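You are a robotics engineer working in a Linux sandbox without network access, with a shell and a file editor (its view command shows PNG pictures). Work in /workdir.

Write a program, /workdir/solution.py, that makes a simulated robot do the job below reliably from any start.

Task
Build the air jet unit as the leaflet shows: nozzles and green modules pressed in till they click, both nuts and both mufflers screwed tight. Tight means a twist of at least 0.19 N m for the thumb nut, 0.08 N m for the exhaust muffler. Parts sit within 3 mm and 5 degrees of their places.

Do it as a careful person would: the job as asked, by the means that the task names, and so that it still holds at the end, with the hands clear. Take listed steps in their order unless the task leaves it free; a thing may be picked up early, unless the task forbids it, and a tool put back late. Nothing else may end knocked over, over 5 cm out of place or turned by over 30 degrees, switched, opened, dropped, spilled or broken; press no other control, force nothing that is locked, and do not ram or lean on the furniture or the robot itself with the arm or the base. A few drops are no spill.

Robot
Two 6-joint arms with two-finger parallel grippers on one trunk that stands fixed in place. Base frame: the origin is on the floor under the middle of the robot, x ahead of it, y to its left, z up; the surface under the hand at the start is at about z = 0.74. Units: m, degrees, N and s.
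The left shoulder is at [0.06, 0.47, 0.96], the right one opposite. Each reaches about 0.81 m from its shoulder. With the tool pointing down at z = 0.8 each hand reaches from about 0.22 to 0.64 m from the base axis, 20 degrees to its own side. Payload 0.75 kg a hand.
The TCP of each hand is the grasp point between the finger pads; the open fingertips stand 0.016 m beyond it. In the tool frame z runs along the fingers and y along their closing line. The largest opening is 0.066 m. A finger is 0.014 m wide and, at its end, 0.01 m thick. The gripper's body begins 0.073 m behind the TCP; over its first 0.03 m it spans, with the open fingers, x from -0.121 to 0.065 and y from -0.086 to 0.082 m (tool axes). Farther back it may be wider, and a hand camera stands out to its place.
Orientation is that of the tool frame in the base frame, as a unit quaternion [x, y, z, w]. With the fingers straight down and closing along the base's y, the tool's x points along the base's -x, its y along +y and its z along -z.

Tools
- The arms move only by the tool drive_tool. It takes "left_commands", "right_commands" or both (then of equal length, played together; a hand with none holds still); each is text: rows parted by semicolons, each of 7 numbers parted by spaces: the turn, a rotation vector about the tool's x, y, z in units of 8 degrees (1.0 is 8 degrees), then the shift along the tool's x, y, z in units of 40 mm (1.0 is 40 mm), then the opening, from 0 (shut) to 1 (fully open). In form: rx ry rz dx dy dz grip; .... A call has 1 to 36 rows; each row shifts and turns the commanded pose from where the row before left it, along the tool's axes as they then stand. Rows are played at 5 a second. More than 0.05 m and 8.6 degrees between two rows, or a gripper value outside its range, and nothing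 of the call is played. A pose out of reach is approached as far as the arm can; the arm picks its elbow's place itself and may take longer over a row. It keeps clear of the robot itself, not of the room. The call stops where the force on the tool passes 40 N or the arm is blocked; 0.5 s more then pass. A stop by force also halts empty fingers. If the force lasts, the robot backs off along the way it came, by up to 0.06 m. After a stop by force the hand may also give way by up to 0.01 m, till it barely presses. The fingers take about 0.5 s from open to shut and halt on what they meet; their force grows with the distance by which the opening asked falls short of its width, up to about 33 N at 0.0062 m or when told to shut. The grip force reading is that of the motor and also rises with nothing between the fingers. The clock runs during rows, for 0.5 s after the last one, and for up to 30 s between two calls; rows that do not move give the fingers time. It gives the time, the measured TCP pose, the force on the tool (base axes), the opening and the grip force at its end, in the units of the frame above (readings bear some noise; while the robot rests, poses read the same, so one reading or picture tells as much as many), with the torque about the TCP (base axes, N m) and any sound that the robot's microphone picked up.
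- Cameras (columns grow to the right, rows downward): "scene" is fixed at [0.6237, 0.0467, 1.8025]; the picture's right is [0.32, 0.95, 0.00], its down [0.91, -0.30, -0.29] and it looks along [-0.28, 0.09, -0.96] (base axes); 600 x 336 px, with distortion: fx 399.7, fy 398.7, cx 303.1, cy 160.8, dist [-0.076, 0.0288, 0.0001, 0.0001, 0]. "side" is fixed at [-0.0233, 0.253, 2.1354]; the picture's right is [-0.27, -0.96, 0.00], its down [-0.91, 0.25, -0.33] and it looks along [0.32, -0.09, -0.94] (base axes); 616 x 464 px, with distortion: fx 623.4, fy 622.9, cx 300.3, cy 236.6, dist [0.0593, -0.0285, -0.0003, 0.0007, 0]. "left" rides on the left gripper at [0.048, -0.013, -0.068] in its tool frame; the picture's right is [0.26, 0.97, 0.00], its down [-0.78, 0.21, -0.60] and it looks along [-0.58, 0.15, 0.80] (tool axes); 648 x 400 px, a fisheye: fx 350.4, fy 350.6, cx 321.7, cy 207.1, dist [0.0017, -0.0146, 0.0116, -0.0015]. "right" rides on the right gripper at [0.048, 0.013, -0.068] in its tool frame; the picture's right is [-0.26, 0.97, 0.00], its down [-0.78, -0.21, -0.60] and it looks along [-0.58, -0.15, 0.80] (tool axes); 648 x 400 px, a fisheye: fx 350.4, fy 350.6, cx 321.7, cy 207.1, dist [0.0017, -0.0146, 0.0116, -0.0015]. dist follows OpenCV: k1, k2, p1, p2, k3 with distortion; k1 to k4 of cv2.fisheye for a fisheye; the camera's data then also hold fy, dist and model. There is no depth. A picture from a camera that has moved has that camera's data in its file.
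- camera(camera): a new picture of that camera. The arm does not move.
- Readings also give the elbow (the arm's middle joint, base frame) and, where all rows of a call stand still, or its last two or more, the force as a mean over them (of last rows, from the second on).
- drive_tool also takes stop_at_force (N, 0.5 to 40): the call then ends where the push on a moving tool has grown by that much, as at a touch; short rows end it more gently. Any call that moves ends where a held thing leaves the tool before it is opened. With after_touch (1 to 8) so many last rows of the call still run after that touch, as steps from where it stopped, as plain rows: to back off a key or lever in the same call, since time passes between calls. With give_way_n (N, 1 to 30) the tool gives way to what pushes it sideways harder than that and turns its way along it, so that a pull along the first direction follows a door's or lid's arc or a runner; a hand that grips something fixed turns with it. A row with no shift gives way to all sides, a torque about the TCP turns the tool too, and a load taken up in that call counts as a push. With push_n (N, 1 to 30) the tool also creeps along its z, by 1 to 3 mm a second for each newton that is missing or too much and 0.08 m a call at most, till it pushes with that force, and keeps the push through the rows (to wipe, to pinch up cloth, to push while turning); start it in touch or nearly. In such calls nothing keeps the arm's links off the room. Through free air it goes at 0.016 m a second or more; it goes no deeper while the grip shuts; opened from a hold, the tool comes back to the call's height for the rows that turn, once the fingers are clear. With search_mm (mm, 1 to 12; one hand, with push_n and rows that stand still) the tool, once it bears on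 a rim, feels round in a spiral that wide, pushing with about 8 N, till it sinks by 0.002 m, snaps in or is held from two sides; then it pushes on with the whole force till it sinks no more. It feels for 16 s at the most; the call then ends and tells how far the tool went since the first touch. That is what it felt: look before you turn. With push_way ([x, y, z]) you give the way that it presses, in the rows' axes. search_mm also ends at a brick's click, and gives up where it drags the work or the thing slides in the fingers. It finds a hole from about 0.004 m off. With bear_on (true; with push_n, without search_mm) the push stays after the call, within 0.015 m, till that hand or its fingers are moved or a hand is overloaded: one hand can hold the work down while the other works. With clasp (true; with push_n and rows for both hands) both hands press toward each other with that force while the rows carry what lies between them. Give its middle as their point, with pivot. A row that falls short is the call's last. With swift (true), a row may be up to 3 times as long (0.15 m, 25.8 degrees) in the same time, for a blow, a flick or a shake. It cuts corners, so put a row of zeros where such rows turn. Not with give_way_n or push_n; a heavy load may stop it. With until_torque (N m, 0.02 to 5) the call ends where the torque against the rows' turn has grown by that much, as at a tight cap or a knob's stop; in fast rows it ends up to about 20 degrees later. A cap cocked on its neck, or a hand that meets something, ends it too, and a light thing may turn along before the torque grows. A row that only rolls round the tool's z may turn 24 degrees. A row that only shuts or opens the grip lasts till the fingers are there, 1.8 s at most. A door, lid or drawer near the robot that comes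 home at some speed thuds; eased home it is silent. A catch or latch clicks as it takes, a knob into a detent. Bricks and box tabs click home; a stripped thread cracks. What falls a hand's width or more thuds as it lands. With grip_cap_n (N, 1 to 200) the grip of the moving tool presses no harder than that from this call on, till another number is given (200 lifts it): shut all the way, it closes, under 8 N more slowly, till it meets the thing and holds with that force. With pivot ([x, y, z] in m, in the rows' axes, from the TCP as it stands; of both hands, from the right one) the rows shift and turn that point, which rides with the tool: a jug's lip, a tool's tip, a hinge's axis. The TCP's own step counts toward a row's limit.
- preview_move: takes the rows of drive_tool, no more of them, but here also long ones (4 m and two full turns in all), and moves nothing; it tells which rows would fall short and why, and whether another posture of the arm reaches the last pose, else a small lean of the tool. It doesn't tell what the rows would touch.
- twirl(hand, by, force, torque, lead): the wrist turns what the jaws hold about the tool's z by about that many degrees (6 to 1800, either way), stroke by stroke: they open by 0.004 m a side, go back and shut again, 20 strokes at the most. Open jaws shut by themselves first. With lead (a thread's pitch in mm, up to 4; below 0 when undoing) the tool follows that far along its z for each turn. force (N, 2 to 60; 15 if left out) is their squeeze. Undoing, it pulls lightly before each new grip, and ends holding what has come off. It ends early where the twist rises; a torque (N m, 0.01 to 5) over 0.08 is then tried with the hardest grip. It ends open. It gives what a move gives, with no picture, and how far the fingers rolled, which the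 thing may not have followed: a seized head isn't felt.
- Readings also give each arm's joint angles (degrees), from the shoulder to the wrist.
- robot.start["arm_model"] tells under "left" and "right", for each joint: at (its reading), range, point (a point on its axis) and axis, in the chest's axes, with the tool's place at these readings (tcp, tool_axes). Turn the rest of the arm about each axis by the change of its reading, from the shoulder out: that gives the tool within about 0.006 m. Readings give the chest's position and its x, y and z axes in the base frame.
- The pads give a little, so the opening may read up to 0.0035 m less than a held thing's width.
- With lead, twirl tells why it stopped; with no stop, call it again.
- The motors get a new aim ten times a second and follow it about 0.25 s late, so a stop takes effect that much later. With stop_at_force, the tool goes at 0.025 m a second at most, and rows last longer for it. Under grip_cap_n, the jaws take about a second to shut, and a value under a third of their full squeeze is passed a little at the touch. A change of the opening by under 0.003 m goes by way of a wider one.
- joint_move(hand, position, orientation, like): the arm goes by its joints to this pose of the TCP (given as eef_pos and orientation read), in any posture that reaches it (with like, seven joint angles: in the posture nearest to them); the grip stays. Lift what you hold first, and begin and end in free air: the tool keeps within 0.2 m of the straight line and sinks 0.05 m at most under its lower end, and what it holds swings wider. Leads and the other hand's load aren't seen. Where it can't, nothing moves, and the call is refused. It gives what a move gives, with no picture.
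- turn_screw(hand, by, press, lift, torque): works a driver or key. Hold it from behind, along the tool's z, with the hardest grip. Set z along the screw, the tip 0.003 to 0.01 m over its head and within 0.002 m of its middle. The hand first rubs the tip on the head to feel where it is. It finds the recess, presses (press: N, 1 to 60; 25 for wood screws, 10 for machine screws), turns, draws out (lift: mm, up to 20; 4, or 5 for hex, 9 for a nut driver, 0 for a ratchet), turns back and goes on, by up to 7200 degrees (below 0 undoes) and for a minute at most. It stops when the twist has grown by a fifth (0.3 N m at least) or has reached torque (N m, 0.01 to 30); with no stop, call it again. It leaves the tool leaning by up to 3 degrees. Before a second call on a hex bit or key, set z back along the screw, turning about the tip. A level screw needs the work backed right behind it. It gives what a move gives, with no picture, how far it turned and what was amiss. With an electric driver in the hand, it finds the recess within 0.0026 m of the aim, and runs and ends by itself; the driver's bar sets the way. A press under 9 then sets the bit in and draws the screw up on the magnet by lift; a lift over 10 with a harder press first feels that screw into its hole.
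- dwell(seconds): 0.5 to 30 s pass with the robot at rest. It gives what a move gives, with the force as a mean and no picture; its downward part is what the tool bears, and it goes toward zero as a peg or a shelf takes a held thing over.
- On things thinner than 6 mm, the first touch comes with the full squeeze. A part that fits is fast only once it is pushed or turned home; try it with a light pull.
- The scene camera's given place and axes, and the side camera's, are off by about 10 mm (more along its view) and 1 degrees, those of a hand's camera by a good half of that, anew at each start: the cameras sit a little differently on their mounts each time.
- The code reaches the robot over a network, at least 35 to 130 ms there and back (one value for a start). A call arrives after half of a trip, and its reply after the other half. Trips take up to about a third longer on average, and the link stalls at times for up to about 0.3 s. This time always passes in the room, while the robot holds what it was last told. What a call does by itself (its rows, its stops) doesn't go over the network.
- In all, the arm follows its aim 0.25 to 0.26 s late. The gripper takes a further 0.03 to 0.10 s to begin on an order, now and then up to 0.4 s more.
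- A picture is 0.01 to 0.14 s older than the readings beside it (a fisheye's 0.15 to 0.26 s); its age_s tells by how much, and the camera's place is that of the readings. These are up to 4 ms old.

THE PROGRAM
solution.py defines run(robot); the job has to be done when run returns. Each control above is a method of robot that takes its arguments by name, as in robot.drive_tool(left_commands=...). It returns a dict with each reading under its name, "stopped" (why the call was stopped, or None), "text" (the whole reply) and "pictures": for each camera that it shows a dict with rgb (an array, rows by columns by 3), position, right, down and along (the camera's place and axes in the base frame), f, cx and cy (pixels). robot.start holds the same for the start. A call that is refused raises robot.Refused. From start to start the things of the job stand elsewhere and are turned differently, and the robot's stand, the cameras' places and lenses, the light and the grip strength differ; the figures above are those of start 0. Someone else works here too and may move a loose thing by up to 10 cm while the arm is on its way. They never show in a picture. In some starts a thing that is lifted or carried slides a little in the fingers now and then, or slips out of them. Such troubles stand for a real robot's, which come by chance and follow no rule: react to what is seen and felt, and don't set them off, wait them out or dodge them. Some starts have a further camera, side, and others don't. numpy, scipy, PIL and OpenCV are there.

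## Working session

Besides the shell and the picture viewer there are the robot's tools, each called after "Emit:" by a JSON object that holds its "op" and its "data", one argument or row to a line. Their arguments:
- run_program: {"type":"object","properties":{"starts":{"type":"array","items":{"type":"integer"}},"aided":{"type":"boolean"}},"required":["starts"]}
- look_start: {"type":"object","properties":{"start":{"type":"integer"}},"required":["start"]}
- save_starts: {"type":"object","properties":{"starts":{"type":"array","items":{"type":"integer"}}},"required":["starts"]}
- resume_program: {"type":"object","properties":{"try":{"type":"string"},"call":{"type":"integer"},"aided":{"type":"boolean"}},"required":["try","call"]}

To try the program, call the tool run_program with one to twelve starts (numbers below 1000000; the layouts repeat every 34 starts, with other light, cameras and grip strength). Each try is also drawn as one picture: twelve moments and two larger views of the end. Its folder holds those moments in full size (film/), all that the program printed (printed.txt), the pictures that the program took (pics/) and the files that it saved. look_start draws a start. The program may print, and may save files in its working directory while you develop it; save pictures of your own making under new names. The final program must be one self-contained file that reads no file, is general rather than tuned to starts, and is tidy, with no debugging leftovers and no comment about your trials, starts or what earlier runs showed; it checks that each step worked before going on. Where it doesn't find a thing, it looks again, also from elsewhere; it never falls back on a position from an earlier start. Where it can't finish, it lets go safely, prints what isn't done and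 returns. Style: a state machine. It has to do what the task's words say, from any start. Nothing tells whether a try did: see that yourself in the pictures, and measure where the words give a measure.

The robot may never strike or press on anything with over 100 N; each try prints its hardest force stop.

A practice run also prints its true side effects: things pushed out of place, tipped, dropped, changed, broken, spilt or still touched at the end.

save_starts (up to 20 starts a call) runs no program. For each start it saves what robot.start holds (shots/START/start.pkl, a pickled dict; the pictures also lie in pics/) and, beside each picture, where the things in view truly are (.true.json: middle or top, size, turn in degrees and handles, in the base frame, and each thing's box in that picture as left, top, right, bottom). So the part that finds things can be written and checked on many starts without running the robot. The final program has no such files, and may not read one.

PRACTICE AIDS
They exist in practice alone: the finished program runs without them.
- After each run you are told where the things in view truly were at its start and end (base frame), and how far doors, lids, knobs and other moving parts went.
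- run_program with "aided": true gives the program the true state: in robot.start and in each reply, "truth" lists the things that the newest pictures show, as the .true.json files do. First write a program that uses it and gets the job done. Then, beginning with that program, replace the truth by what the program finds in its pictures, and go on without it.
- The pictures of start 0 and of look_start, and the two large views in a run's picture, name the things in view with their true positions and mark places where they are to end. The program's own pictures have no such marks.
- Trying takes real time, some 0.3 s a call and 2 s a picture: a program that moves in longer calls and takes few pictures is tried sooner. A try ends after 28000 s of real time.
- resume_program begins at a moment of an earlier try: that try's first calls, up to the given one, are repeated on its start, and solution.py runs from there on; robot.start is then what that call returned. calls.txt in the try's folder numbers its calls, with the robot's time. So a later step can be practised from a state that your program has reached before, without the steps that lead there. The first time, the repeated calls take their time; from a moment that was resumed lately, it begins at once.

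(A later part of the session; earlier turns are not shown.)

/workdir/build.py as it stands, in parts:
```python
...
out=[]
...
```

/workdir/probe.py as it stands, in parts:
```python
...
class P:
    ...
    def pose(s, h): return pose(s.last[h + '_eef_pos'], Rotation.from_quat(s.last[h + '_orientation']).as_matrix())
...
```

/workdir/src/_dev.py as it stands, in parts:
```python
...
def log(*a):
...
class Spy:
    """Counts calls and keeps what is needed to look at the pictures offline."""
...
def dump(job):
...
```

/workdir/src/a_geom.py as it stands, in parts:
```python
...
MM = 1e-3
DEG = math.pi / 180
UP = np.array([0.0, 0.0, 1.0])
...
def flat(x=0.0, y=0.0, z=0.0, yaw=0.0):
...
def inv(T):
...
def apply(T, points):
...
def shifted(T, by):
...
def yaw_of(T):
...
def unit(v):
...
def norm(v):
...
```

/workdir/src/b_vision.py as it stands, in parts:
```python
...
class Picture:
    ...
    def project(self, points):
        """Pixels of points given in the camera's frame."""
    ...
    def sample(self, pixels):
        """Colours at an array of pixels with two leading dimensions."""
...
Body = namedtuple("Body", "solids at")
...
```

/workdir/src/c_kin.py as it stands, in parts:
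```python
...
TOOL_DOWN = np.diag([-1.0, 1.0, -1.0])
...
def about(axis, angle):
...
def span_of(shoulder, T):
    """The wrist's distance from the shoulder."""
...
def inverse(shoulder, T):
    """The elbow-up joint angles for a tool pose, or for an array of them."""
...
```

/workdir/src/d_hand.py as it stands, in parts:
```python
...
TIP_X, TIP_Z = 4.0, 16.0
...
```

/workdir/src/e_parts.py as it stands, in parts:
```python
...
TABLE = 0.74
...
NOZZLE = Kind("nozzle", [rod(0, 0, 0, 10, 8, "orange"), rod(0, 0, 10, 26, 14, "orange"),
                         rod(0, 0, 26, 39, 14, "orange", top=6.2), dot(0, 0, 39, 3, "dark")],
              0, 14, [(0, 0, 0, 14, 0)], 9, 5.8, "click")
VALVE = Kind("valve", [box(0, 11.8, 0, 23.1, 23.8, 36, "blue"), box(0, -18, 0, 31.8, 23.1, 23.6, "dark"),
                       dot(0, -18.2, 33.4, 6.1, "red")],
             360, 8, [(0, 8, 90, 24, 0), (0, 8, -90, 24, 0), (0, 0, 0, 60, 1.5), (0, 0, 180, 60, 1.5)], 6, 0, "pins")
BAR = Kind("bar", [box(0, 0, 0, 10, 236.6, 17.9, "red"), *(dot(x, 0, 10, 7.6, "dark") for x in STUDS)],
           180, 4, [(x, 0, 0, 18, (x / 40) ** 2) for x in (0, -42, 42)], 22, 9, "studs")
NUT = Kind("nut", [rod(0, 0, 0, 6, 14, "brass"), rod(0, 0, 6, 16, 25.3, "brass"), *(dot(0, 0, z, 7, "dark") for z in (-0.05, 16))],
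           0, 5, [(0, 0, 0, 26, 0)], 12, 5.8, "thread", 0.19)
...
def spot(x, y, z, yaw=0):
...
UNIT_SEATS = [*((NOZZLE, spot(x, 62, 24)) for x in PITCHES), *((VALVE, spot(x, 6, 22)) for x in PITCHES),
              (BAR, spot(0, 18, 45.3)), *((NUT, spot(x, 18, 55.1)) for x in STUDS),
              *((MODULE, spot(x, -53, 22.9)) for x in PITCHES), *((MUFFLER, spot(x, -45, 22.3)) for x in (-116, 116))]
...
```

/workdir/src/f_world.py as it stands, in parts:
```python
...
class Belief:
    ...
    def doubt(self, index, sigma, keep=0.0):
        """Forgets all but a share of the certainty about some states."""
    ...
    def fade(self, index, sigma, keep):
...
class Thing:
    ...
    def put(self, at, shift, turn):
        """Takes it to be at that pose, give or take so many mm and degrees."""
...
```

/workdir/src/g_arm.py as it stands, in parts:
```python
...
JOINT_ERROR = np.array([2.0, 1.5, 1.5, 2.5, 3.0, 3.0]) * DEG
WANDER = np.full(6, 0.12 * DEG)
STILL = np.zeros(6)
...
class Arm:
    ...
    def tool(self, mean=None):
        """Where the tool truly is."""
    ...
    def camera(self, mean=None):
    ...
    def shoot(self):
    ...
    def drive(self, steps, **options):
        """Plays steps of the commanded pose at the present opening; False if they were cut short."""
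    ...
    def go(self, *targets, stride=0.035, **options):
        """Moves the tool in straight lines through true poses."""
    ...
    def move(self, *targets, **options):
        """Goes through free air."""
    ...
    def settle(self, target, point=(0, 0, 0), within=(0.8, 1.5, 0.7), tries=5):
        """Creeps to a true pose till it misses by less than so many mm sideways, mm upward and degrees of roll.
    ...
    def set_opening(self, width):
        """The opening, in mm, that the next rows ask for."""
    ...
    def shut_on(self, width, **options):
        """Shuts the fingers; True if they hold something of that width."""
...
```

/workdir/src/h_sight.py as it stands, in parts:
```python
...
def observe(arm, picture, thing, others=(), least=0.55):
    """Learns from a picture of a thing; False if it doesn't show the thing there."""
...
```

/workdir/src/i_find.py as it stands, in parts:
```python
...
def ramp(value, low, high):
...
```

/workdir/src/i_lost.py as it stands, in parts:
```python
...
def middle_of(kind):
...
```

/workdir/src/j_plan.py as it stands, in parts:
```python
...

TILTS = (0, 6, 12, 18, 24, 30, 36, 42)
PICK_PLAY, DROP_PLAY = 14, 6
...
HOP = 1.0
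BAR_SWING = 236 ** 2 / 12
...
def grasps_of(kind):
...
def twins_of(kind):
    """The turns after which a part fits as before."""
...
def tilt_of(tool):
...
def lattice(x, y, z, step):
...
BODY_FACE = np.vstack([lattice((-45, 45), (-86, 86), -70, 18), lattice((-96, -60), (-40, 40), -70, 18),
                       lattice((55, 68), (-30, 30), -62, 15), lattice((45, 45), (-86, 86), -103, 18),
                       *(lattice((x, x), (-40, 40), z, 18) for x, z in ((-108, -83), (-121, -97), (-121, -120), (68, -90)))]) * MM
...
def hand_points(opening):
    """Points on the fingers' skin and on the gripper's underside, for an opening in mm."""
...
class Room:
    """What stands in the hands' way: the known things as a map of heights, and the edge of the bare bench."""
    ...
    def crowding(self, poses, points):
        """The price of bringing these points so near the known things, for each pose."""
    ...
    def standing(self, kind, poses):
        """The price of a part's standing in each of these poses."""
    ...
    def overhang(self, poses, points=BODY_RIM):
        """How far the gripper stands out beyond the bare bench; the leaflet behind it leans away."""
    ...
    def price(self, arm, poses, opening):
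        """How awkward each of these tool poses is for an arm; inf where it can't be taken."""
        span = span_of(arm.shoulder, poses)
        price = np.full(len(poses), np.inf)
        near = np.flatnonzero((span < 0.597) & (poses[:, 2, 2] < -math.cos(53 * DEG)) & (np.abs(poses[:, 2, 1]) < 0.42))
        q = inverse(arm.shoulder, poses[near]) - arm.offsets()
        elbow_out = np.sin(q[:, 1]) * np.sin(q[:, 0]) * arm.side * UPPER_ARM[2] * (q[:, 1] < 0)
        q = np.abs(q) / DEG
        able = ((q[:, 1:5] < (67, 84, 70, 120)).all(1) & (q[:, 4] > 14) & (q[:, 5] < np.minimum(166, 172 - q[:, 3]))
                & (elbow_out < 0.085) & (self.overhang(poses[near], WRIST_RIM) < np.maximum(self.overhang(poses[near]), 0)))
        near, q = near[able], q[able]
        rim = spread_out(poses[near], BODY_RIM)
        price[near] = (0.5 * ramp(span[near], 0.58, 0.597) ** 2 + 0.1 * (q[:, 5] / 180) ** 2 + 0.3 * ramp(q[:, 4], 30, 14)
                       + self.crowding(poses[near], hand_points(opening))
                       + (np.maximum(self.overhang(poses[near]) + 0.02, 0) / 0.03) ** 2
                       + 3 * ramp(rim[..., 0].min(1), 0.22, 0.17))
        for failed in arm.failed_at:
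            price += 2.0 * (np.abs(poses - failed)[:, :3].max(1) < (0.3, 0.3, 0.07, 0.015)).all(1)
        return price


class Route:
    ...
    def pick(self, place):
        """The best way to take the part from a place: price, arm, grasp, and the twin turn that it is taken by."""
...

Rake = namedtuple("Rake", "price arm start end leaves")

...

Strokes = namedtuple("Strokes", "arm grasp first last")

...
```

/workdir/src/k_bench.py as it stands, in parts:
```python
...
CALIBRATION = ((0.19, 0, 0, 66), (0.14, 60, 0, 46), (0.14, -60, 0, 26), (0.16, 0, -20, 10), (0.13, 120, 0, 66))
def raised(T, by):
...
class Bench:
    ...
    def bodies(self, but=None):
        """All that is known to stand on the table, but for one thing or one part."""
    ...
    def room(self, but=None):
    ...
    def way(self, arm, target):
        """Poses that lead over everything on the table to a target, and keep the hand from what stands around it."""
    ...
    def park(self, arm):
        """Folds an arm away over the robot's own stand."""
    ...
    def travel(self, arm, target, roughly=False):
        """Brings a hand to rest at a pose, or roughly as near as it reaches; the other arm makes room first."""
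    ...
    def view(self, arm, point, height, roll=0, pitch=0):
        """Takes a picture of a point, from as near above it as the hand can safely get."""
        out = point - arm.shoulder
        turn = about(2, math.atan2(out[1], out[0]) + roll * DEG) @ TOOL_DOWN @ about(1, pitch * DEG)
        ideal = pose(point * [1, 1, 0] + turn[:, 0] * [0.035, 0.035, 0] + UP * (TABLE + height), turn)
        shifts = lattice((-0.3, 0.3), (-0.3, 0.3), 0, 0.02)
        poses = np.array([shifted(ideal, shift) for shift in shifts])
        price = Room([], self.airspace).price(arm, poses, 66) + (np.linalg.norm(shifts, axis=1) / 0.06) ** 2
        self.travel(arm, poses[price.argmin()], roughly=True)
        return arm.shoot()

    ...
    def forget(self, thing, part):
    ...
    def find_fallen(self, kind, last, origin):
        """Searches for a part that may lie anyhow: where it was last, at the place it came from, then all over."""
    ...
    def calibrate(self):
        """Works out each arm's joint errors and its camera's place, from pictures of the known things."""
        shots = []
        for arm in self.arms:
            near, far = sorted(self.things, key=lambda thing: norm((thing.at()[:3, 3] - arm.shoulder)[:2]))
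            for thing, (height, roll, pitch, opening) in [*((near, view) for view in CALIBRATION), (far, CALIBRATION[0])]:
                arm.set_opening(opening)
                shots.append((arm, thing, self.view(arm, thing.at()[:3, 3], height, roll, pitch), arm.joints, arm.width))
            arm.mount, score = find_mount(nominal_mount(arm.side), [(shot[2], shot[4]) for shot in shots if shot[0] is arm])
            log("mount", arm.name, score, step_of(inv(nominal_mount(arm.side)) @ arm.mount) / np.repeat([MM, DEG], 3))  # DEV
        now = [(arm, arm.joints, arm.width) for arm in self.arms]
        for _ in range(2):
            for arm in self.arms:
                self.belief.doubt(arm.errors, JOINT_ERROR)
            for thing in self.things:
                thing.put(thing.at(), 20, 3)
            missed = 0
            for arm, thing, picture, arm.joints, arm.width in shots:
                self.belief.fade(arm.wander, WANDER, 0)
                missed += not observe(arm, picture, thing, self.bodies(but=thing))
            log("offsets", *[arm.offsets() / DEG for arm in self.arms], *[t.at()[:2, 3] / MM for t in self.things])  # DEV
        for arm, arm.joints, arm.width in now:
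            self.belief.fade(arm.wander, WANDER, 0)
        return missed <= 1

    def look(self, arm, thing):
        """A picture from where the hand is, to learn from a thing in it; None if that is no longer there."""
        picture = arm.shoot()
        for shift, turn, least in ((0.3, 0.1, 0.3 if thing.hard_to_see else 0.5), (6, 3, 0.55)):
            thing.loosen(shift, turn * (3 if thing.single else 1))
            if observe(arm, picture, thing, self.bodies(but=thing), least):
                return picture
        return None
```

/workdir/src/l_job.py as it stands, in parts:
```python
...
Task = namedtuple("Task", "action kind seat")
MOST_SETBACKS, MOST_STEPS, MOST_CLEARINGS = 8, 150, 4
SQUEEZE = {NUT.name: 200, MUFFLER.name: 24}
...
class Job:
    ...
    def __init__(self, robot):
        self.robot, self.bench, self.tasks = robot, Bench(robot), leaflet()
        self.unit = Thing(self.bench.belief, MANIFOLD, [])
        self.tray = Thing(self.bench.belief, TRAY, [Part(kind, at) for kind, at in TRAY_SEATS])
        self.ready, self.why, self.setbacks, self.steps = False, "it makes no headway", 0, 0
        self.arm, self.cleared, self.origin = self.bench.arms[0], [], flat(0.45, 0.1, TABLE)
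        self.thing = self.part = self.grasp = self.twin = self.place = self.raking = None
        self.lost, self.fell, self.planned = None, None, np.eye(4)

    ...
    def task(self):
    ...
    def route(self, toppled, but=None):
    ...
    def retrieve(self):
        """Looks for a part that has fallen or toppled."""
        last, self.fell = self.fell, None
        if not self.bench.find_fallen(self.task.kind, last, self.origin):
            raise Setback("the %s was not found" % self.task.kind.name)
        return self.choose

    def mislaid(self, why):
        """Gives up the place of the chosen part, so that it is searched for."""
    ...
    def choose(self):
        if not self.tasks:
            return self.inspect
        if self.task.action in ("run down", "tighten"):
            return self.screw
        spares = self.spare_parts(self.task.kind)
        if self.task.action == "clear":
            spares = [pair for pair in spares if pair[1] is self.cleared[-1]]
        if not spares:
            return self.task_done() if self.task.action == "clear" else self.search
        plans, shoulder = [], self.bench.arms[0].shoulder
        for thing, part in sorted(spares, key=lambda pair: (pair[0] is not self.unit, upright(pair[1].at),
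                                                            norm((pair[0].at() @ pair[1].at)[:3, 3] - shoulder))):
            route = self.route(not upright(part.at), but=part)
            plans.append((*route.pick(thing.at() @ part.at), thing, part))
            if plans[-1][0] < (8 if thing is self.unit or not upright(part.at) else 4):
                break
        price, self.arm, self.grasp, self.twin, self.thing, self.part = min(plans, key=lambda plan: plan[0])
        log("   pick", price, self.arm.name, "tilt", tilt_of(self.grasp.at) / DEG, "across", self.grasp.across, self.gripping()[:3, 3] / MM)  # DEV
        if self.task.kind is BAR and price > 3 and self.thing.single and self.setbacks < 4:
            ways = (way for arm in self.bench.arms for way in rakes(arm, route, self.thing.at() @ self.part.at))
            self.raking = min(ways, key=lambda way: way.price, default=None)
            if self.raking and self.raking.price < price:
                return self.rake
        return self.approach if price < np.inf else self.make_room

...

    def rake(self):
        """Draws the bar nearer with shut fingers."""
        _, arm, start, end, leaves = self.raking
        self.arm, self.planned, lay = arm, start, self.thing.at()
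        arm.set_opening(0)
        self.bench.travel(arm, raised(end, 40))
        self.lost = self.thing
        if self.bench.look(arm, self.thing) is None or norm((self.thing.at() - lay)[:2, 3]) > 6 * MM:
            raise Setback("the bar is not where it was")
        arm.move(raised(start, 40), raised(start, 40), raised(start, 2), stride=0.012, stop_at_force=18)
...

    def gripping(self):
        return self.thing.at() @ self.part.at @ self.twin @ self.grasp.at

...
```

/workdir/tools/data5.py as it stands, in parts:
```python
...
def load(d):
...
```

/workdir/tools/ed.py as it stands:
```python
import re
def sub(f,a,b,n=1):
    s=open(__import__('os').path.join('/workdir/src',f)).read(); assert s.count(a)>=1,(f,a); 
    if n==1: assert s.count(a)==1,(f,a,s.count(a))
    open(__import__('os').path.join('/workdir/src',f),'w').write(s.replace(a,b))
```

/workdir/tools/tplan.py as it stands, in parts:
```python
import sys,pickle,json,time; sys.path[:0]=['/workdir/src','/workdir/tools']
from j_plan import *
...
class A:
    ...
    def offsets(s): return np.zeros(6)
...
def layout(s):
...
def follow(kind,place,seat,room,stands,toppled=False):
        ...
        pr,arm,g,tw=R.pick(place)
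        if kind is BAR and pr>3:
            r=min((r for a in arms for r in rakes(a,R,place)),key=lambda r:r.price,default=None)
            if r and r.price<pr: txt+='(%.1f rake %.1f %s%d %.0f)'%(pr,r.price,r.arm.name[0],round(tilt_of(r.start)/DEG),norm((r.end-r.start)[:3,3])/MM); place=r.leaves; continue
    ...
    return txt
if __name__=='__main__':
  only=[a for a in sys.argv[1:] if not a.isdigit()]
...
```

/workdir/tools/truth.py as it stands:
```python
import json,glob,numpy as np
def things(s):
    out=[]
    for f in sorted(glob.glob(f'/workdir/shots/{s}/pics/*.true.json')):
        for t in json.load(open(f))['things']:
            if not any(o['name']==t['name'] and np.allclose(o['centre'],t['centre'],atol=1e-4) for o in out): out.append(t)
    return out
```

View /workdir/runs/022_start52/film.png

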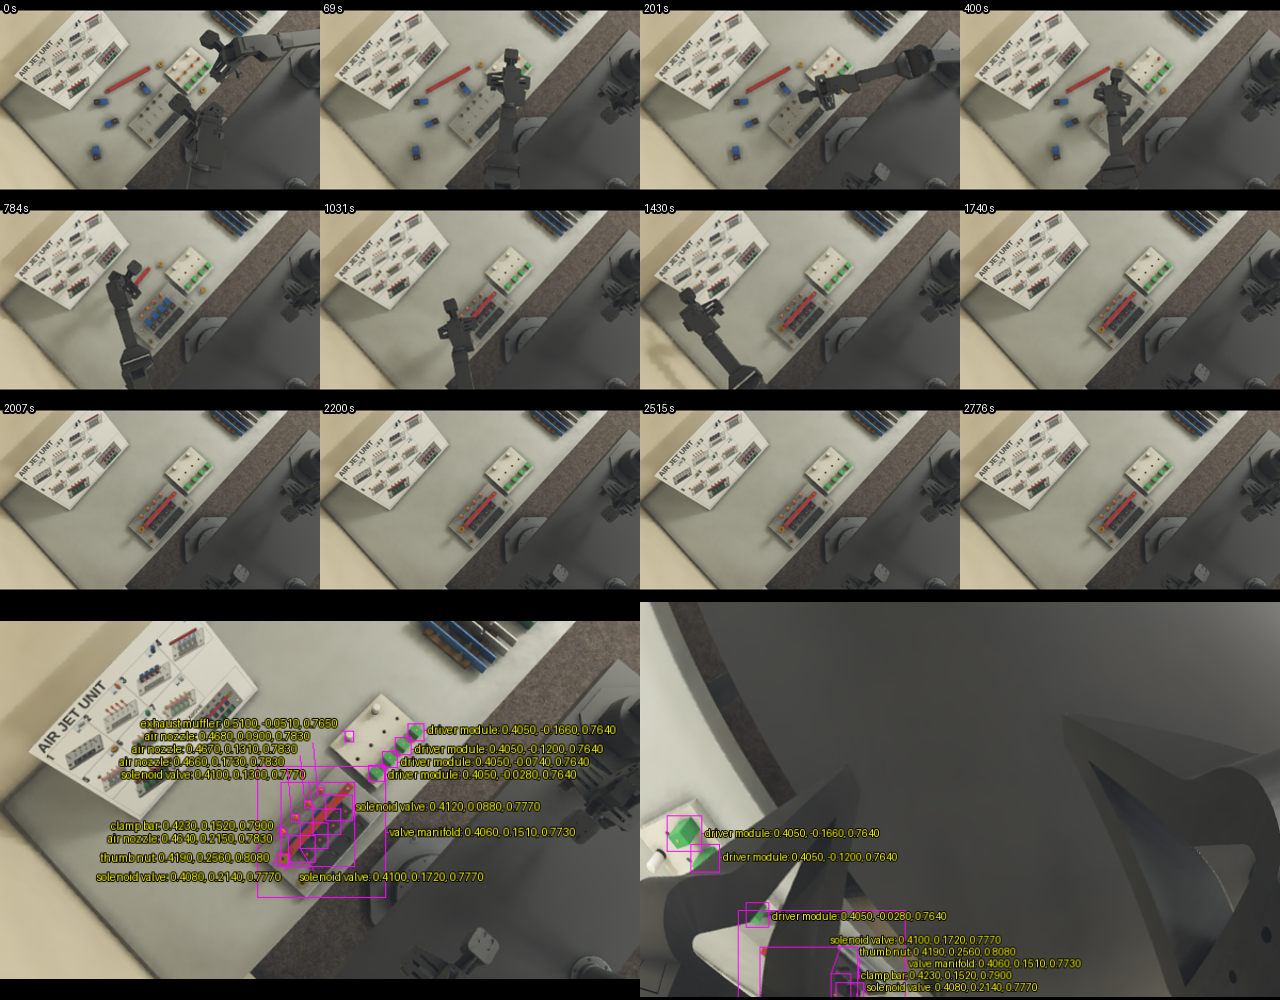

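```bash
cd /workdir; cp -r src /tmp/src_022; cat > /tmp/e1.py <<'E'
import sys; sys.path.insert(0,'/workdir/tools')
from ed import sub
P='/workdir/src/j_plan.py'
sub(P,'TILTS = (0, 6, 12, 18, 24, 30, 36, 42)','TILTS = (0, 6, 12, 18, 24, 30, 36, 42, 48)')
sub(P,'-math.cos(53 * DEG)','-math.cos(56 * DEG)')
sub(P,'(q[:, 1:5] < (67, 84, 70, 120))','(q[:, 1:5] < (69.7, 84, 70, 120))')
sub(P,'''+ 0.3 * ramp(q[:, 4], 30, 14)
''','''+ 0.3 * ramp(q[:, 4], 30, 14)
                       + 7 * ramp(q[:, 1], 66, 69.7) ** 2
''')
s=open(P).read()
a=s.index('Rake = namedtuple'); b=s.index('Strokes = namedtuple')
s=s[:a]+'''Haul = namedtuple("Haul", "price arm opening start end leaves")


def reaching_hands(arm, point, turns):
    """Tool poses that lean out toward a point, each with the lowest edge of its fingertips at the origin."""
    out = point - arm.shoulder
    return np.array([flat(yaw=math.atan2(out[1], out[0]) + turn * DEG) @ pose(turn=TOOL_DOWN @ about(1, -tilt * DEG)) @ spot(-7, 0, -TIP_Z)
                     for tilt in (*TILTS[2:], 54) for turn in turns])


def best_haul(arm, route, opening, starts, price, pull, passes):
    """The best of some starts for a straight pull, during which the part passes through some poses."""
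    price = price + route.room.standing(route.kind, np.array(passes)).sum()
    for share in (0.5, 1):
        price = price + route.room.price(arm, pose(pull * share) @ starts, opening)
    k = price.argmin()
    onward = route.pick(passes[-1])[0] if price[k] < np.inf else 0
    return Haul(HOP + price[k] + onward, arm, opening, starts[k], shifted(starts[k], pull), passes[-1])


def rakes(arm, route, lies):
    """Ways of drawing a far bar nearer by one end, with shut fingers set behind it; it swings about its far part."""
    bar = Room([Body(BAR.solids, lies)], route.room.airspace)
    at = flat(*apply(lies, middle_of(BAR))[:2], TABLE, math.atan2(lies[1, 0], lies[0, 0]))
    near, side = np.sign(apply(inv(at), arm.shoulder)[:2])
    hands = reaching_hands(arm, at[:3, 3], (-30, -15, 0, 15, 30))
    for x, behind in itertools.product(near * np.array([60, 90, 104]), (26, 32, 42)):
        starts, pivot = pose(apply(at, (x * MM, -side * behind * MM, 3 * MM))) @ hands, -BAR_SWING / x
        price = bar.crowding(starts, hand_points(0)) + route.room.price(arm, starts, 0) + 0.5 * (abs(x) > 100)
        for pull in (30, 50, 70, 90) if price.min() < np.inf else ():
            swung = [at @ spot(pivot, 0, 0, share * side * math.atan(pull / (x - pivot)) / DEG) @ spot(-pivot, 0, 0) for share in (0.5, 1)]
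            yield best_haul(arm, route, 0, starts, price, at[:3, 1] * side * (behind + pull - 16) * MM, swung)


def tugs(arm, route, lies):
    """Ways of pinching a far part with the very fingertips, however it lies, and dragging it nearer."""
    part, size = Room([Body(route.kind.solids, lies)], route.room.airspace), max(solid.radius for solid in route.kind.solids)
    hands, ways = reaching_hands(arm, lies[:3, 3], range(-60, 61, 10)), []
    for solid in [solid for solid in route.kind.solids if solid.radius > 0.7 * size]:
        middle, widths = apply(lies, solid.middle), np.ptp(apply(lies, solid.corners) @ hands[:, :3, 1].T, axis=0)
        tips = apply_each(hands, (0, 0, TIP_Z * MM))
        for depth, opening in itertools.product((6, 0), (42, 54, 66)):
            starts = hands.copy()
            starts[:, :2, 3] += middle[:2] - tips[:, :2] + unit(hands[:, :2, 2]) * depth * MM
            starts[:, 2, 3] += np.maximum(middle[2] - tips[:, 2], TABLE + 3 * MM)
            price = part.crowding(starts, hand_points(opening)) + route.room.price(arm, starts, opening)
            ways.append((opening, starts, price + (widths - widths.min()) / (8 * MM) + 2.5 - depth / 4))
    opening, starts, price = min(ways, key=lambda way: way[2].min())
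    inward = unit((arm.shoulder - lies[:3, 3]) * [1, 1, 0])
    for turn, length in itertools.product((0, -35, 35, -70, 70), (0.03, 0.06, 0.09)) if price.min() < np.inf else ():
        pull = about(2, turn * DEG) @ inward * length
        yield best_haul(arm, route, opening, starts, price, pull, [shifted(lies, pull * share) for share in (0.5, 1)])


'''.replace('apply_each(hands, (0, 0, TIP_Z * MM))','hands[:, :3, 3] + hands[:, :3, 2] * TIP_Z * MM')+s[b:]
open(P,'w').write(s)

K='/workdir/src/k_bench.py'
s=open(K).read()
a=s.index('        out = point - arm.shoulder\n        turn = about(2, math.atan2(out[1], out[0]) + roll'); b=s.index('        self.travel(arm, poses[price.argmin()], roughly=True)')
s=s[:a]+'''        out, turn = point - arm.shoulder, about(2, roll * DEG) @ TOOL_DOWN @ about(1, pitch * DEG)
        shifts, poses, price = lattice((-0.3, 0.3), (-0.3, 0.3), 0, 0.02), [], []
        for lean in (0, 12, 24):
            ideal = pose(turn=about(1, -lean * DEG)) @ pose(turn[:, 0] * [0.035, 0.035, 0] + UP * height, turn)
            ideal[:3, 3] *= height / ideal[2, 3]
            poses += [shifted(flat(*point[:2], TABLE, math.atan2(out[1], out[0])) @ ideal, shift) for shift in shifts]
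            price += [(norm(shift) / 0.06) ** 2 + (lean / 20) ** 2 for shift in shifts]
        price = Room([], self.airspace).price(arm, np.array(poses), 66) + price
'''+s[b:]
a=s.index('        now = [(arm, arm.joints, arm.width)'); b=s.index('    def look(self, arm, thing):')
s=s[:a]+'''        now, before = [(arm, arm.joints, arm.width) for arm in self.arms], self.belief.mean.copy()
        for first in (0, 1, 2, 4):
            self.belief.mean = before.copy()
            order = sorted(range(len(shots)), key=lambda k: (k // count, (k - first) % count))
            agreed = [self.reconcile([shots[k] for k in order]) for _ in range(2)][-1]
            if agreed:
                break
        for arm, arm.joints, arm.width in now:
            self.belief.fade(arm.wander, WANDER, 0)
            self.belief.fade(arm.errors, JOINT_ERROR, float(agreed))
        return agreed

    def reconcile(self, shots):
        """Learns the joint errors and the things' places anew from some pictures; False if these disagree."""
        for arm in self.arms:
            self.belief.doubt(arm.errors, JOINT_ERROR)
        for thing in self.things:
            thing.put(thing.at(), 20, 3)
        missed = 0
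        for arm, thing, picture, arm.joints, arm.width in shots:
            self.belief.fade(arm.wander, WANDER, 0)
            missed += not observe(arm, picture, thing, self.bodies(but=thing))
        log("offsets", *[arm.offsets() / DEG for arm in self.arms], *[t.at()[:2, 3] / MM for t in self.things], missed)  # DEV
        return missed <= 1

'''+s[b:]
s=s.replace('''        shots = []
        for arm in self.arms:
            near, far''','''        shots, count = [], len(CALIBRATION) + 1
        for arm in self.arms:
            near, far''')
open(K,'w').write(s)

J='/workdir/src/l_job.py'
s=open(J).read()
s=s.replace('self.place = self.raking = None','self.place = self.hauling = None')
s=s.replace('''            plans.append((*route.pick(thing.at() @ part.at), thing, part))''','''            plans.append((*route.pick(thing.at() @ part.at), thing, part, route))''')
s=s.replace('self.twin, self.thing, self.part = min(plans','self.twin, self.thing, self.part, route = min(plans')
a=s.index('        if self.task.kind is BAR and price > 3'); b=s.index('        return self.approach if price < np.inf')
s=s[:a]+'''        if price > 3 and self.thing.single and self.setbacks < 6:
            ways = rakes if self.task.kind is BAR else tugs
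            hauls = [haul for arm in self.bench.arms for haul in ways(arm, route, self.thing.at() @ self.part.at)]
            self.hauling = min(hauls, key=lambda haul: haul.price, default=None)
            if self.hauling and self.hauling.price < price:
                return self.haul
'''+s[b:]
a=s.index('    def rake(self):'); b=s.index('    def gripping(self):')
s=s[:a]+'''    def haul(self):
        """Drags a far part nearer over the table: the bar with shut fingers from behind, any other part in a pinch."""
        _, arm, opening, start, end, leaves = self.hauling
        log("   haul", self.hauling.price, arm.name, opening, "tilt", tilt_of(start) / DEG, start[:3, 3] / MM, end[:3, 3] / MM)  # DEV
        self.arm, self.planned, lay = arm, start, self.thing.at()
        arm.set_opening(opening)
        self.bench.travel(arm, raised(start if opening else end, 40))
        if self.bench.look(arm, self.thing) is None or norm((self.thing.at() - lay)[:2, 3]) > 8 * MM:
            raise self.mislaid("the %s is not where it was")
        start, end = (shifted(T, (self.thing.at() - lay)[:3, 3]) for T in (start, end))
        arm.move(raised(start, 40), raised(start, 40), raised(start, 8), stride=0.012, stop_at_force=18)
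        arm.settle(start, (0, 0, TIP_Z * MM), within=(1.5, 1.5, 5), tries=4)
        arm.shut_on(0, grip_cap_n=15)
        arm.go(raised(end, 2 if opening else 0), stride=0.005, stop_at_force=15, free=False)
        arm.set_opening(opening)
        arm.drive([STILL] * 2, grip_cap_n=200)
        aside = STILL[:3] if opening else unit((start - end)[:3, 3]) * 0.01
        arm.move(raised(shifted(arm.tool(), aside), 10), raised(arm.tool(), 40), stride=0.012)
        self.bench.forget(self.thing, self.part)
        self.fell, self.origin, self.setbacks = leaves, leaves, self.setbacks + 1
        return self.retrieve

'''+s[b:]
s=s.replace('''        if not self.bench.find_fallen(self.task.kind, last, self.origin):
            raise''','''        if not self.bench.find_fallen(self.task.kind, last, self.origin):
            self.setbacks += 2
            raise''')
s=s.replace('MOST_SETBACKS, MOST_STEPS, MOST_CLEARINGS = 8,','MOST_SETBACKS, MOST_STEPS, MOST_CLEARINGS = 10,')
open(J,'w').write(s)
T='/workdir/tools/tplan.py'
sub(T,'''        if kind is BAR and pr>3:
            r=min((r for a in arms for r in rakes(a,R,place))''','''        if pr>3 and place[2,3]<.76 and kind in (BAR,NUT,VALVE):
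            r=min((r for a in arms for r in (rakes if kind is BAR else tugs)(a,R,place))''')
E
python3 /tmp/e1.py; python3 build.py; (python3 tools/tplan.py valve bar nut 8 10 11 12 15 18 19 23 & python3 tools/tplan.py valve bar nut 24 25 26 27 28 29 32 33; wait)
```

```text
2341 lines
8 va0.5L0 va1.5L0 va2.0L12 va1.4L0 ba0.2L0 nu2.3L42_L0 nu1.4R12^L0 21s
24 va5.6L6 va1.4L0 va1.5L0 va1.4L0 ba0.2L0 nu0.1L0 nu2.1R42_L0 35s
10 va0.5L0 va6.6L0 va1.5L0 va4.3L12_L0 ba0.1L0 nu1.4L24_L0 nu1.6R30_L0 30s
25 va0.4L0 va3.3L30_L0 va1.4L0 va1.4L0 ba0.6L12 nu1.1R0_L0 nu1.6L30_L0 23s
11 va0.4L0 va0.4L0 va0.4L0 va3.6L36_L0 ba(3.2 rake 1.8 l30 100)L6 nu2.8R24_L24_L0 nu2.9R24_L18 21s
26 va0.5L0 va1.5L0 va1.4L0 va1.4L0 ba0.3L0 nu1.7L30_L0 nu1.4R24_L0 19s
12 va0.4L0 va0.6L6 va0.6L6 va2.1L24_L6 ba(inf rake 4.0 l30 60)L42_L0 nu0.6L12 nu1.9R30_L0 19s
27 va0.9L6 va4.3L0 va1.4L0 va(6.7 rake 4.7 l42 90)L0 ba0.1L0 nu1.3L18 nu(inf rake 32.2 l36 30)L42_L0 25s
15 va1.0L6 va1.5L0 va5.9L30*_L0 va(inf rake 29.9 l42 90)L36_L0 ba0.1L0 nu0.2L6 nu1.5R18_L6 24s
28 va0.4L0 va1.4L0 va2.5L0 va1.4L0 ba0.5L0 nu1.6L30_L0 nu3.0R36_L0 24s
18 va0.4L0 va0.6L6 va0.6L6 va1.8L18 ba(inf rake 2.7 l36 86)L24_L0 nu0.7L12 nu1.6R30_L0 18s
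29 va0.4L0 va1.5L0 va1.4L0 va(5.9 rake 5.2 l42 60)L0 ba0.7L12 nu0.1L0 nu(15.1 rake 14.1 l42 90)L30_L6 17s
19 va0.4L0 va1.6L6 va1.5L0 va1.4L0 ba0.1L0 nu1.4L24_L0 nu1.9R36_L0 20s
32 va0.5L0 va1.4L0 va1.5L0 va1.6L0 ba(inf rake 4.4 l24 80)L30_L0 nu1.6R30_L0 nu3.5R42_L0 20s
23 va0.5L0 va1.5L0 va1.4L0 va1.5L0 ba(4.1 rake 3.2 l36 56)L42_L0 nu0.7L6 nu0.6L12 24s
33 va0.5L0 va0.6L6 va1.6L6 va1.5L0 ba(9.9 rake 5.0 l24 76)L30_L0 nu0.1L0 nu0.1L0 22s
```

```bash
cd /workdir; cat > /tmp/brk.py <<'E'
import sys; sys.path[:0]=['/workdir/src','/workdir/tools']
from tplan import *
def show(s,kind,xy):
    M,tray,parts,fixed,air,st=layout(s)
    i=min(range(len(parts)),key=lambda i:norm(parts[i][1][:2,3]-xy)); place=parts.pop(i)[1]
    done=[NOZZLE] if kind is VALVE else [NOZZLE,VALVE,BAR]
    fixed+=[Body(k.solids,M@seat) for k,seat in UNIT_SEATS if k in done or (k is kind and kind is VALVE)]
    room=Room(fixed+[Body(k.solids,a) for k,a in parts if k not in done and k is not kind],air)
    print(s,'M',np.round(M[:2,3],3),round(yaw_of(M)/DEG),'tray',np.round(tray[:2,3],3),round(yaw_of(tray)/DEG),'part',place[:2,3],round(yaw_of(place)/DEG))
    for arm in arms:
      for g in grasps_of(kind)[:18]:
        P=place@twins_of(kind)@g.at; q=inverse(arm.shoulder,P)/DEG; sp=span_of(arm.shoulder,P)
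        ok=np.flatnonzero((sp<.6)&(q[:,1]<70.5))
        for k in ok:
            print('  ',arm.name,'tilt',round(tilt_of(g.at)/DEG),'q1 %.1f q4 %.0f span %.3f'%(q[k,1],q[k,4],sp[k]),'crowd',room.crowding(P[k:k+1],hand_points(g.across+14)),'fingers',room.crowding(P[k:k+1],hand_points(g.across+14)[:-len(BODY_FACE)]),'over %.3f'%room.overhang(P[k:k+1])[0],room.price(arm,P[k:k+1],g.across+14))
show(27,NUT,np.array([.612,.045])); show(29,NUT,np.array([.64,.062])); show(15,VALVE,np.array([.623,.021]))
E
python3 /tmp/brk.py
```

```text
27 M [0.515 0.175] -177 tray [ 0.49  -0.024] -2 part [0.612 0.045] 87
   left tilt 30 q1 69.8 q4 46 span 0.594 crowd [inf] fingers [0.1] over -0.064 [inf]
   left tilt 36 q1 69.2 q4 44 span 0.590 crowd [inf] fingers [0.] over -0.044 [inf]
   left tilt 36 q1 65.2 q4 34 span 0.578 crowd [inf] fingers [0.] over -0.058 [inf]
   left tilt 36 q1 64.6 q4 32 span 0.576 crowd [inf] fingers [9.4] over -0.078 [inf]
   left tilt 36 q1 67.1 q4 39 span 0.584 crowd [inf] fingers [9.4] over -0.084 [inf]
   left tilt 42 q1 66.0 q4 35 span 0.576 crowd [inf] fingers [0.] over -0.048 [inf]
   left tilt 42 q1 62.4 q4 23 span 0.563 crowd [inf] fingers [0.] over -0.064 [inf]
   left tilt 42 q1 61.8 q4 21 span 0.560 crowd [inf] fingers [1.4] over -0.086 [inf]
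   left tilt 42 q1 64.2 q4 30 span 0.570 crowd [inf] fingers [inf] over -0.100 [inf]
   left tilt 48 q1 64.5 q4 30 span 0.565 crowd [inf] fingers [0.] over -0.050 [inf]
   left tilt 48 q1 61.0 q4 15 span 0.549 crowd [inf] fingers [0.1] over -0.070 [inf]
   left tilt 48 q1 60.4 q4 10 span 0.547 crowd [inf] fingers [9.4] over -0.092 [inf]
   left tilt 48 q1 62.7 q4 23 span 0.558 crowd [inf] fingers [inf] over -0.116 [inf]
   left tilt 48 q1 68.6 q4 40 span 0.580 crowd [inf] fingers [0.4] over -0.126 [inf]
29 M [0.463 0.146] -82 tray [ 0.499 -0.136] -32 part [0.64  0.062] -95
   left tilt 36 q1 68.6 q4 36 span 0.588 crowd [9.4] fingers [0.] over -0.049 [12.94997053]
   left tilt 42 q1 66.5 q4 29 span 0.578 crowd [inf] fingers [0.] over -0.036 [inf]
   left tilt 42 q1 64.8 q4 24 span 0.572 crowd [inf] fingers [0.] over -0.058 [inf]
   left tilt 42 q1 66.6 q4 30 span 0.578 crowd [inf] fingers [0.] over -0.072 [inf]
   left tilt 48 q1 70.0 q4 37 span 0.584 crowd [inf] fingers [0.] over -0.021 [inf]
   left tilt 48 q1 64.5 q4 21 span 0.565 crowd [inf] fingers [0.] over -0.044 [inf]
   left tilt 48 q1 63.0 q4 12 span 0.559 crowd [inf] fingers [0.] over -0.068 [inf]
   left tilt 48 q1 64.6 q4 21 span 0.565 crowd [inf] fingers [0.] over -0.088 [inf]
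   left tilt 48 q1 70.1 q4 37 span 0.584 crowd [inf] fingers [0.] over -0.098 [inf]
15 M [0.462 0.152] -80 tray [ 0.438 -0.13 ] 22 part [0.623 0.021] 57
   left tilt 36 q1 69.7 q4 39 span 0.592 crowd [inf] fingers [0.] over -0.074 [inf]
   left tilt 42 q1 65.6 q4 26 span 0.576 crowd [inf] fingers [0.] over -0.082 [inf]
   left tilt 48 q1 63.5 q4 15 span 0.562 crowd [inf] fingers [0.] over -0.088 [inf]
```

```bash
cd /workdir; cat > /tmp/x5.py <<'E'

import pickle
class Trial(Job):
    def take_stock(self):
        b=self.bench; L,R=b.arms; out=[]
        b.park(L); b.park(R)
        at=np.array([0.40,0.05,0.95]); d=at-R.shoulder; az=math.atan2(d[1],d[0]); face=about(2,az)
        dl=at-L.shoulder; al=math.atan2(dl[1],dl[0])
        def right(z,lean): return pose(R.shoulder*[1,1,0]+face@[0.42,0,z], face@TOOL_DOWN@about(1,-lean*DEG))
        R.set_opening(66); L.set_opening(66)
        R.go(shifted(right(1.05,20),face@[-0.05,0,0]),right(1.04,50),rest=1)
        L.go(pose(at+[0,0.12,0],about(2,al)@TOOL_DOWN),pose(at,about(2,al)@TOOL_DOWN),rest=1)
        base=(az-al)/DEG
        for roll,op in ((0,66),(0,20),(-45,66),(-90,66),(-90,20),(-135,66),(-180,66),(-180,20),(-225,66),(-270,66)):
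            L.set_opening(op)
            ok=L.go(pose(at,about(2,al+(base+roll)*DEG)@TOOL_DOWN),rest=3)
            p=R.shoot()
            out.append((p.rgb,p.focal,p.centre,p.bend,R.camera(),L.tool(),L.width,roll,ok))
        pickle.dump(out,open('hull.pkl','wb'))
        return None
def run(robot):
    robot = Spy(robot); robot.Refused = robot.r.Refused
    Trial(robot).run()
E
python3 build.py /tmp/x5.py
```

```text
2366 lines
```

Emit:
{"op": "run_program", "data": {
  "starts": [46]
}}

```text
start 46: the program ran to its end; ended at 154 s after 83 calls; force stops 0; side effects: none; picture: runs/023_start46/film.png
truly, at the start (base frame, m): valve manifold middle [0.414, 0.16, 0.773], turned -90.0 degrees; solenoid valve middle [0.569, 0.12, 0.756], turned 177.0 degrees; solenoid valve middle [0.365, 0.385, 0.756], turned -86.0 degrees; solenoid valve middle [0.61, 0.311, 0.756], turned -1.0 degrees; solenoid valve middle [0.467, 0.386, 0.756], turned 16.0 degrees; clamp bar middle [0.617, 0.048, 0.745], turned 88.0 degrees; driver module middle [0.318, -0.036, 0.764], turned -82.0 degrees; air nozzle middle [0.372, -0.028, 0.763], turned -172.0 degrees; driver module middle [0.324, -0.082, 0.764], turned -82.0 degrees; air nozzle middle [0.379, -0.074, 0.763], turned -172.0 degrees; driver module middle [0.331, -0.127, 0.764], turned -82.0 degrees; air nozzle middle [0.386, -0.119, 0.763], turned -172.0 degrees; driver module middle [0.338, -0.173, 0.764], turned -82.0 degrees; air nozzle middle [0.392, -0.165, 0.763], turned -172.0 degrees; thumb nut middle [0.62, 0.208, 0.748], turned 56.0 degrees; exhaust muffler middle [0.425, -0.044, 0.765], turned -172.0 degrees
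truly, at the end (base frame, m): valve manifold middle [0.414, 0.16, 0.773], turned -90.0 degrees; solenoid valve middle [0.569, 0.12, 0.756], turned 177.0 degrees; solenoid valve middle [0.365, 0.385, 0.756], turned -86.0 degrees; solenoid valve middle [0.61, 0.311, 0.756], turned -1.0 degrees; solenoid valve middle [0.467, 0.386, 0.756], turned 16.0 degrees; clamp bar middle [0.617, 0.048, 0.745], turned 88.0 degrees; driver module middle [0.318, -0.036, 0.764], turned -82.0 degrees; air nozzle middle [0.372, -0.028, 0.763], turned -172.0 degrees; driver module middle [0.324, -0.082, 0.764], turned -82.0 degrees; air nozzle middle [0.379, -0.074, 0.763], turned -172.0 degrees; driver module middle [0.331, -0.127, 0.764], turned -82.0 degrees; air nozzle middle [0.386, -0.119, 0.763], turned -172.0 degrees; driver module middle [0.338, -0.173, 0.764], turned -82.0 degrees; air nozzle middle [0.392, -0.165, 0.763], turned -172.0 degrees; thumb nut middle [0.62, 0.208, 0.748], turned 56.0 degrees; exhaust muffler middle [0.425, -0.044, 0.765], turned -172.0 degrees
```

```bash
cd /workdir; grep "offsets" runs/023_start46/log.txt; cat > /tmp/hull.py <<'E'
import sys,pickle; sys.path[:0]=['/workdir/src']
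from j_plan import *
D=pickle.load(open('/workdir/runs/023_start46/hull.pkl','rb'))
class P(Picture):
    def __init__(s,d): s.rgb,s.focal,s.centre,s.bend=d[:4]; s.fisheye=True; s.size=np.array(s.rgb.shape[1::-1]); s.cam,s.tool,s.width,s.roll=d[4:8]
pics=[P(d) for d in D]
def ortho(p,k=2.2):
    # the picture laid on the plane through the tool's axis that faces the camera
    e=apply(inv(p.tool),p.cam[:3,3]); n=unit(e*[1,1,0]); a=round(math.atan2(n[1],n[0])/(45*DEG))*45*DEG
    u=np.array([-math.sin(a),math.cos(a),0]); U,Z=np.meshgrid(np.arange(-140,140,1/k),np.arange(-230,30,1/k))
    pts=(U[...,None]*u+Z[...,None]*UP)*MM
    im=p.sample(p.project(apply(inv(p.cam)@p.tool,pts))); im=np.ascontiguousarray((np.clip(im*1.6,0,1)**.7*255).astype(np.uint8)[...,::-1])
    for v in range(-140,141,20): cv2.line(im,(int((v+140)*k),0),(int((v+140)*k),999),(0,200,255) if v==0 else (90,160,90),1); cv2.putText(im,str(v),(int((v+140)*k)+1,im.shape[0]-4),0,.33,(0,255,255))
    for v in range(-220,31,20): cv2.line(im,(0,int((v+230)*k)),(999,int((v+230)*k)),(0,200,255) if v==0 else (90,160,90),1); cv2.putText(im,str(v),(1,int((v+230)*k)-1),0,.33,(0,255,255))
    cv2.putText(im,'right=%s eye=%s w=%.0f'%(np.round(u[:2],1),np.round(e/MM),p.width/MM),(30,14),0,.45,(0,255,255))
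    return im
if __name__=='__main__':
  for i,p in enumerate(pics): cv2.imwrite('/tmp/h%d.png'%i,ortho(p))
  cv2.imwrite('/tmp/a.png',np.vstack([np.hstack([ortho(pics[i]) for i in r]) for r in ((0,3),(6,9))]))
E
python3 /tmp/hull.py
```

```text
offsets [-0.68 -0.27  0.53  2.22 -0.17  5.67] [-1.36 -0.6   0.71  4.45 -0.62 -3.73] [410.43 162.87] [380.99 -93.16] 0
offsets [-0.72 -0.61  1.12  2.21 -0.41  5.6 ] [-1.2  -0.59  0.7   4.48 -0.63 -3.63] [408.6 163.9] [380.11 -92.17] 0
```

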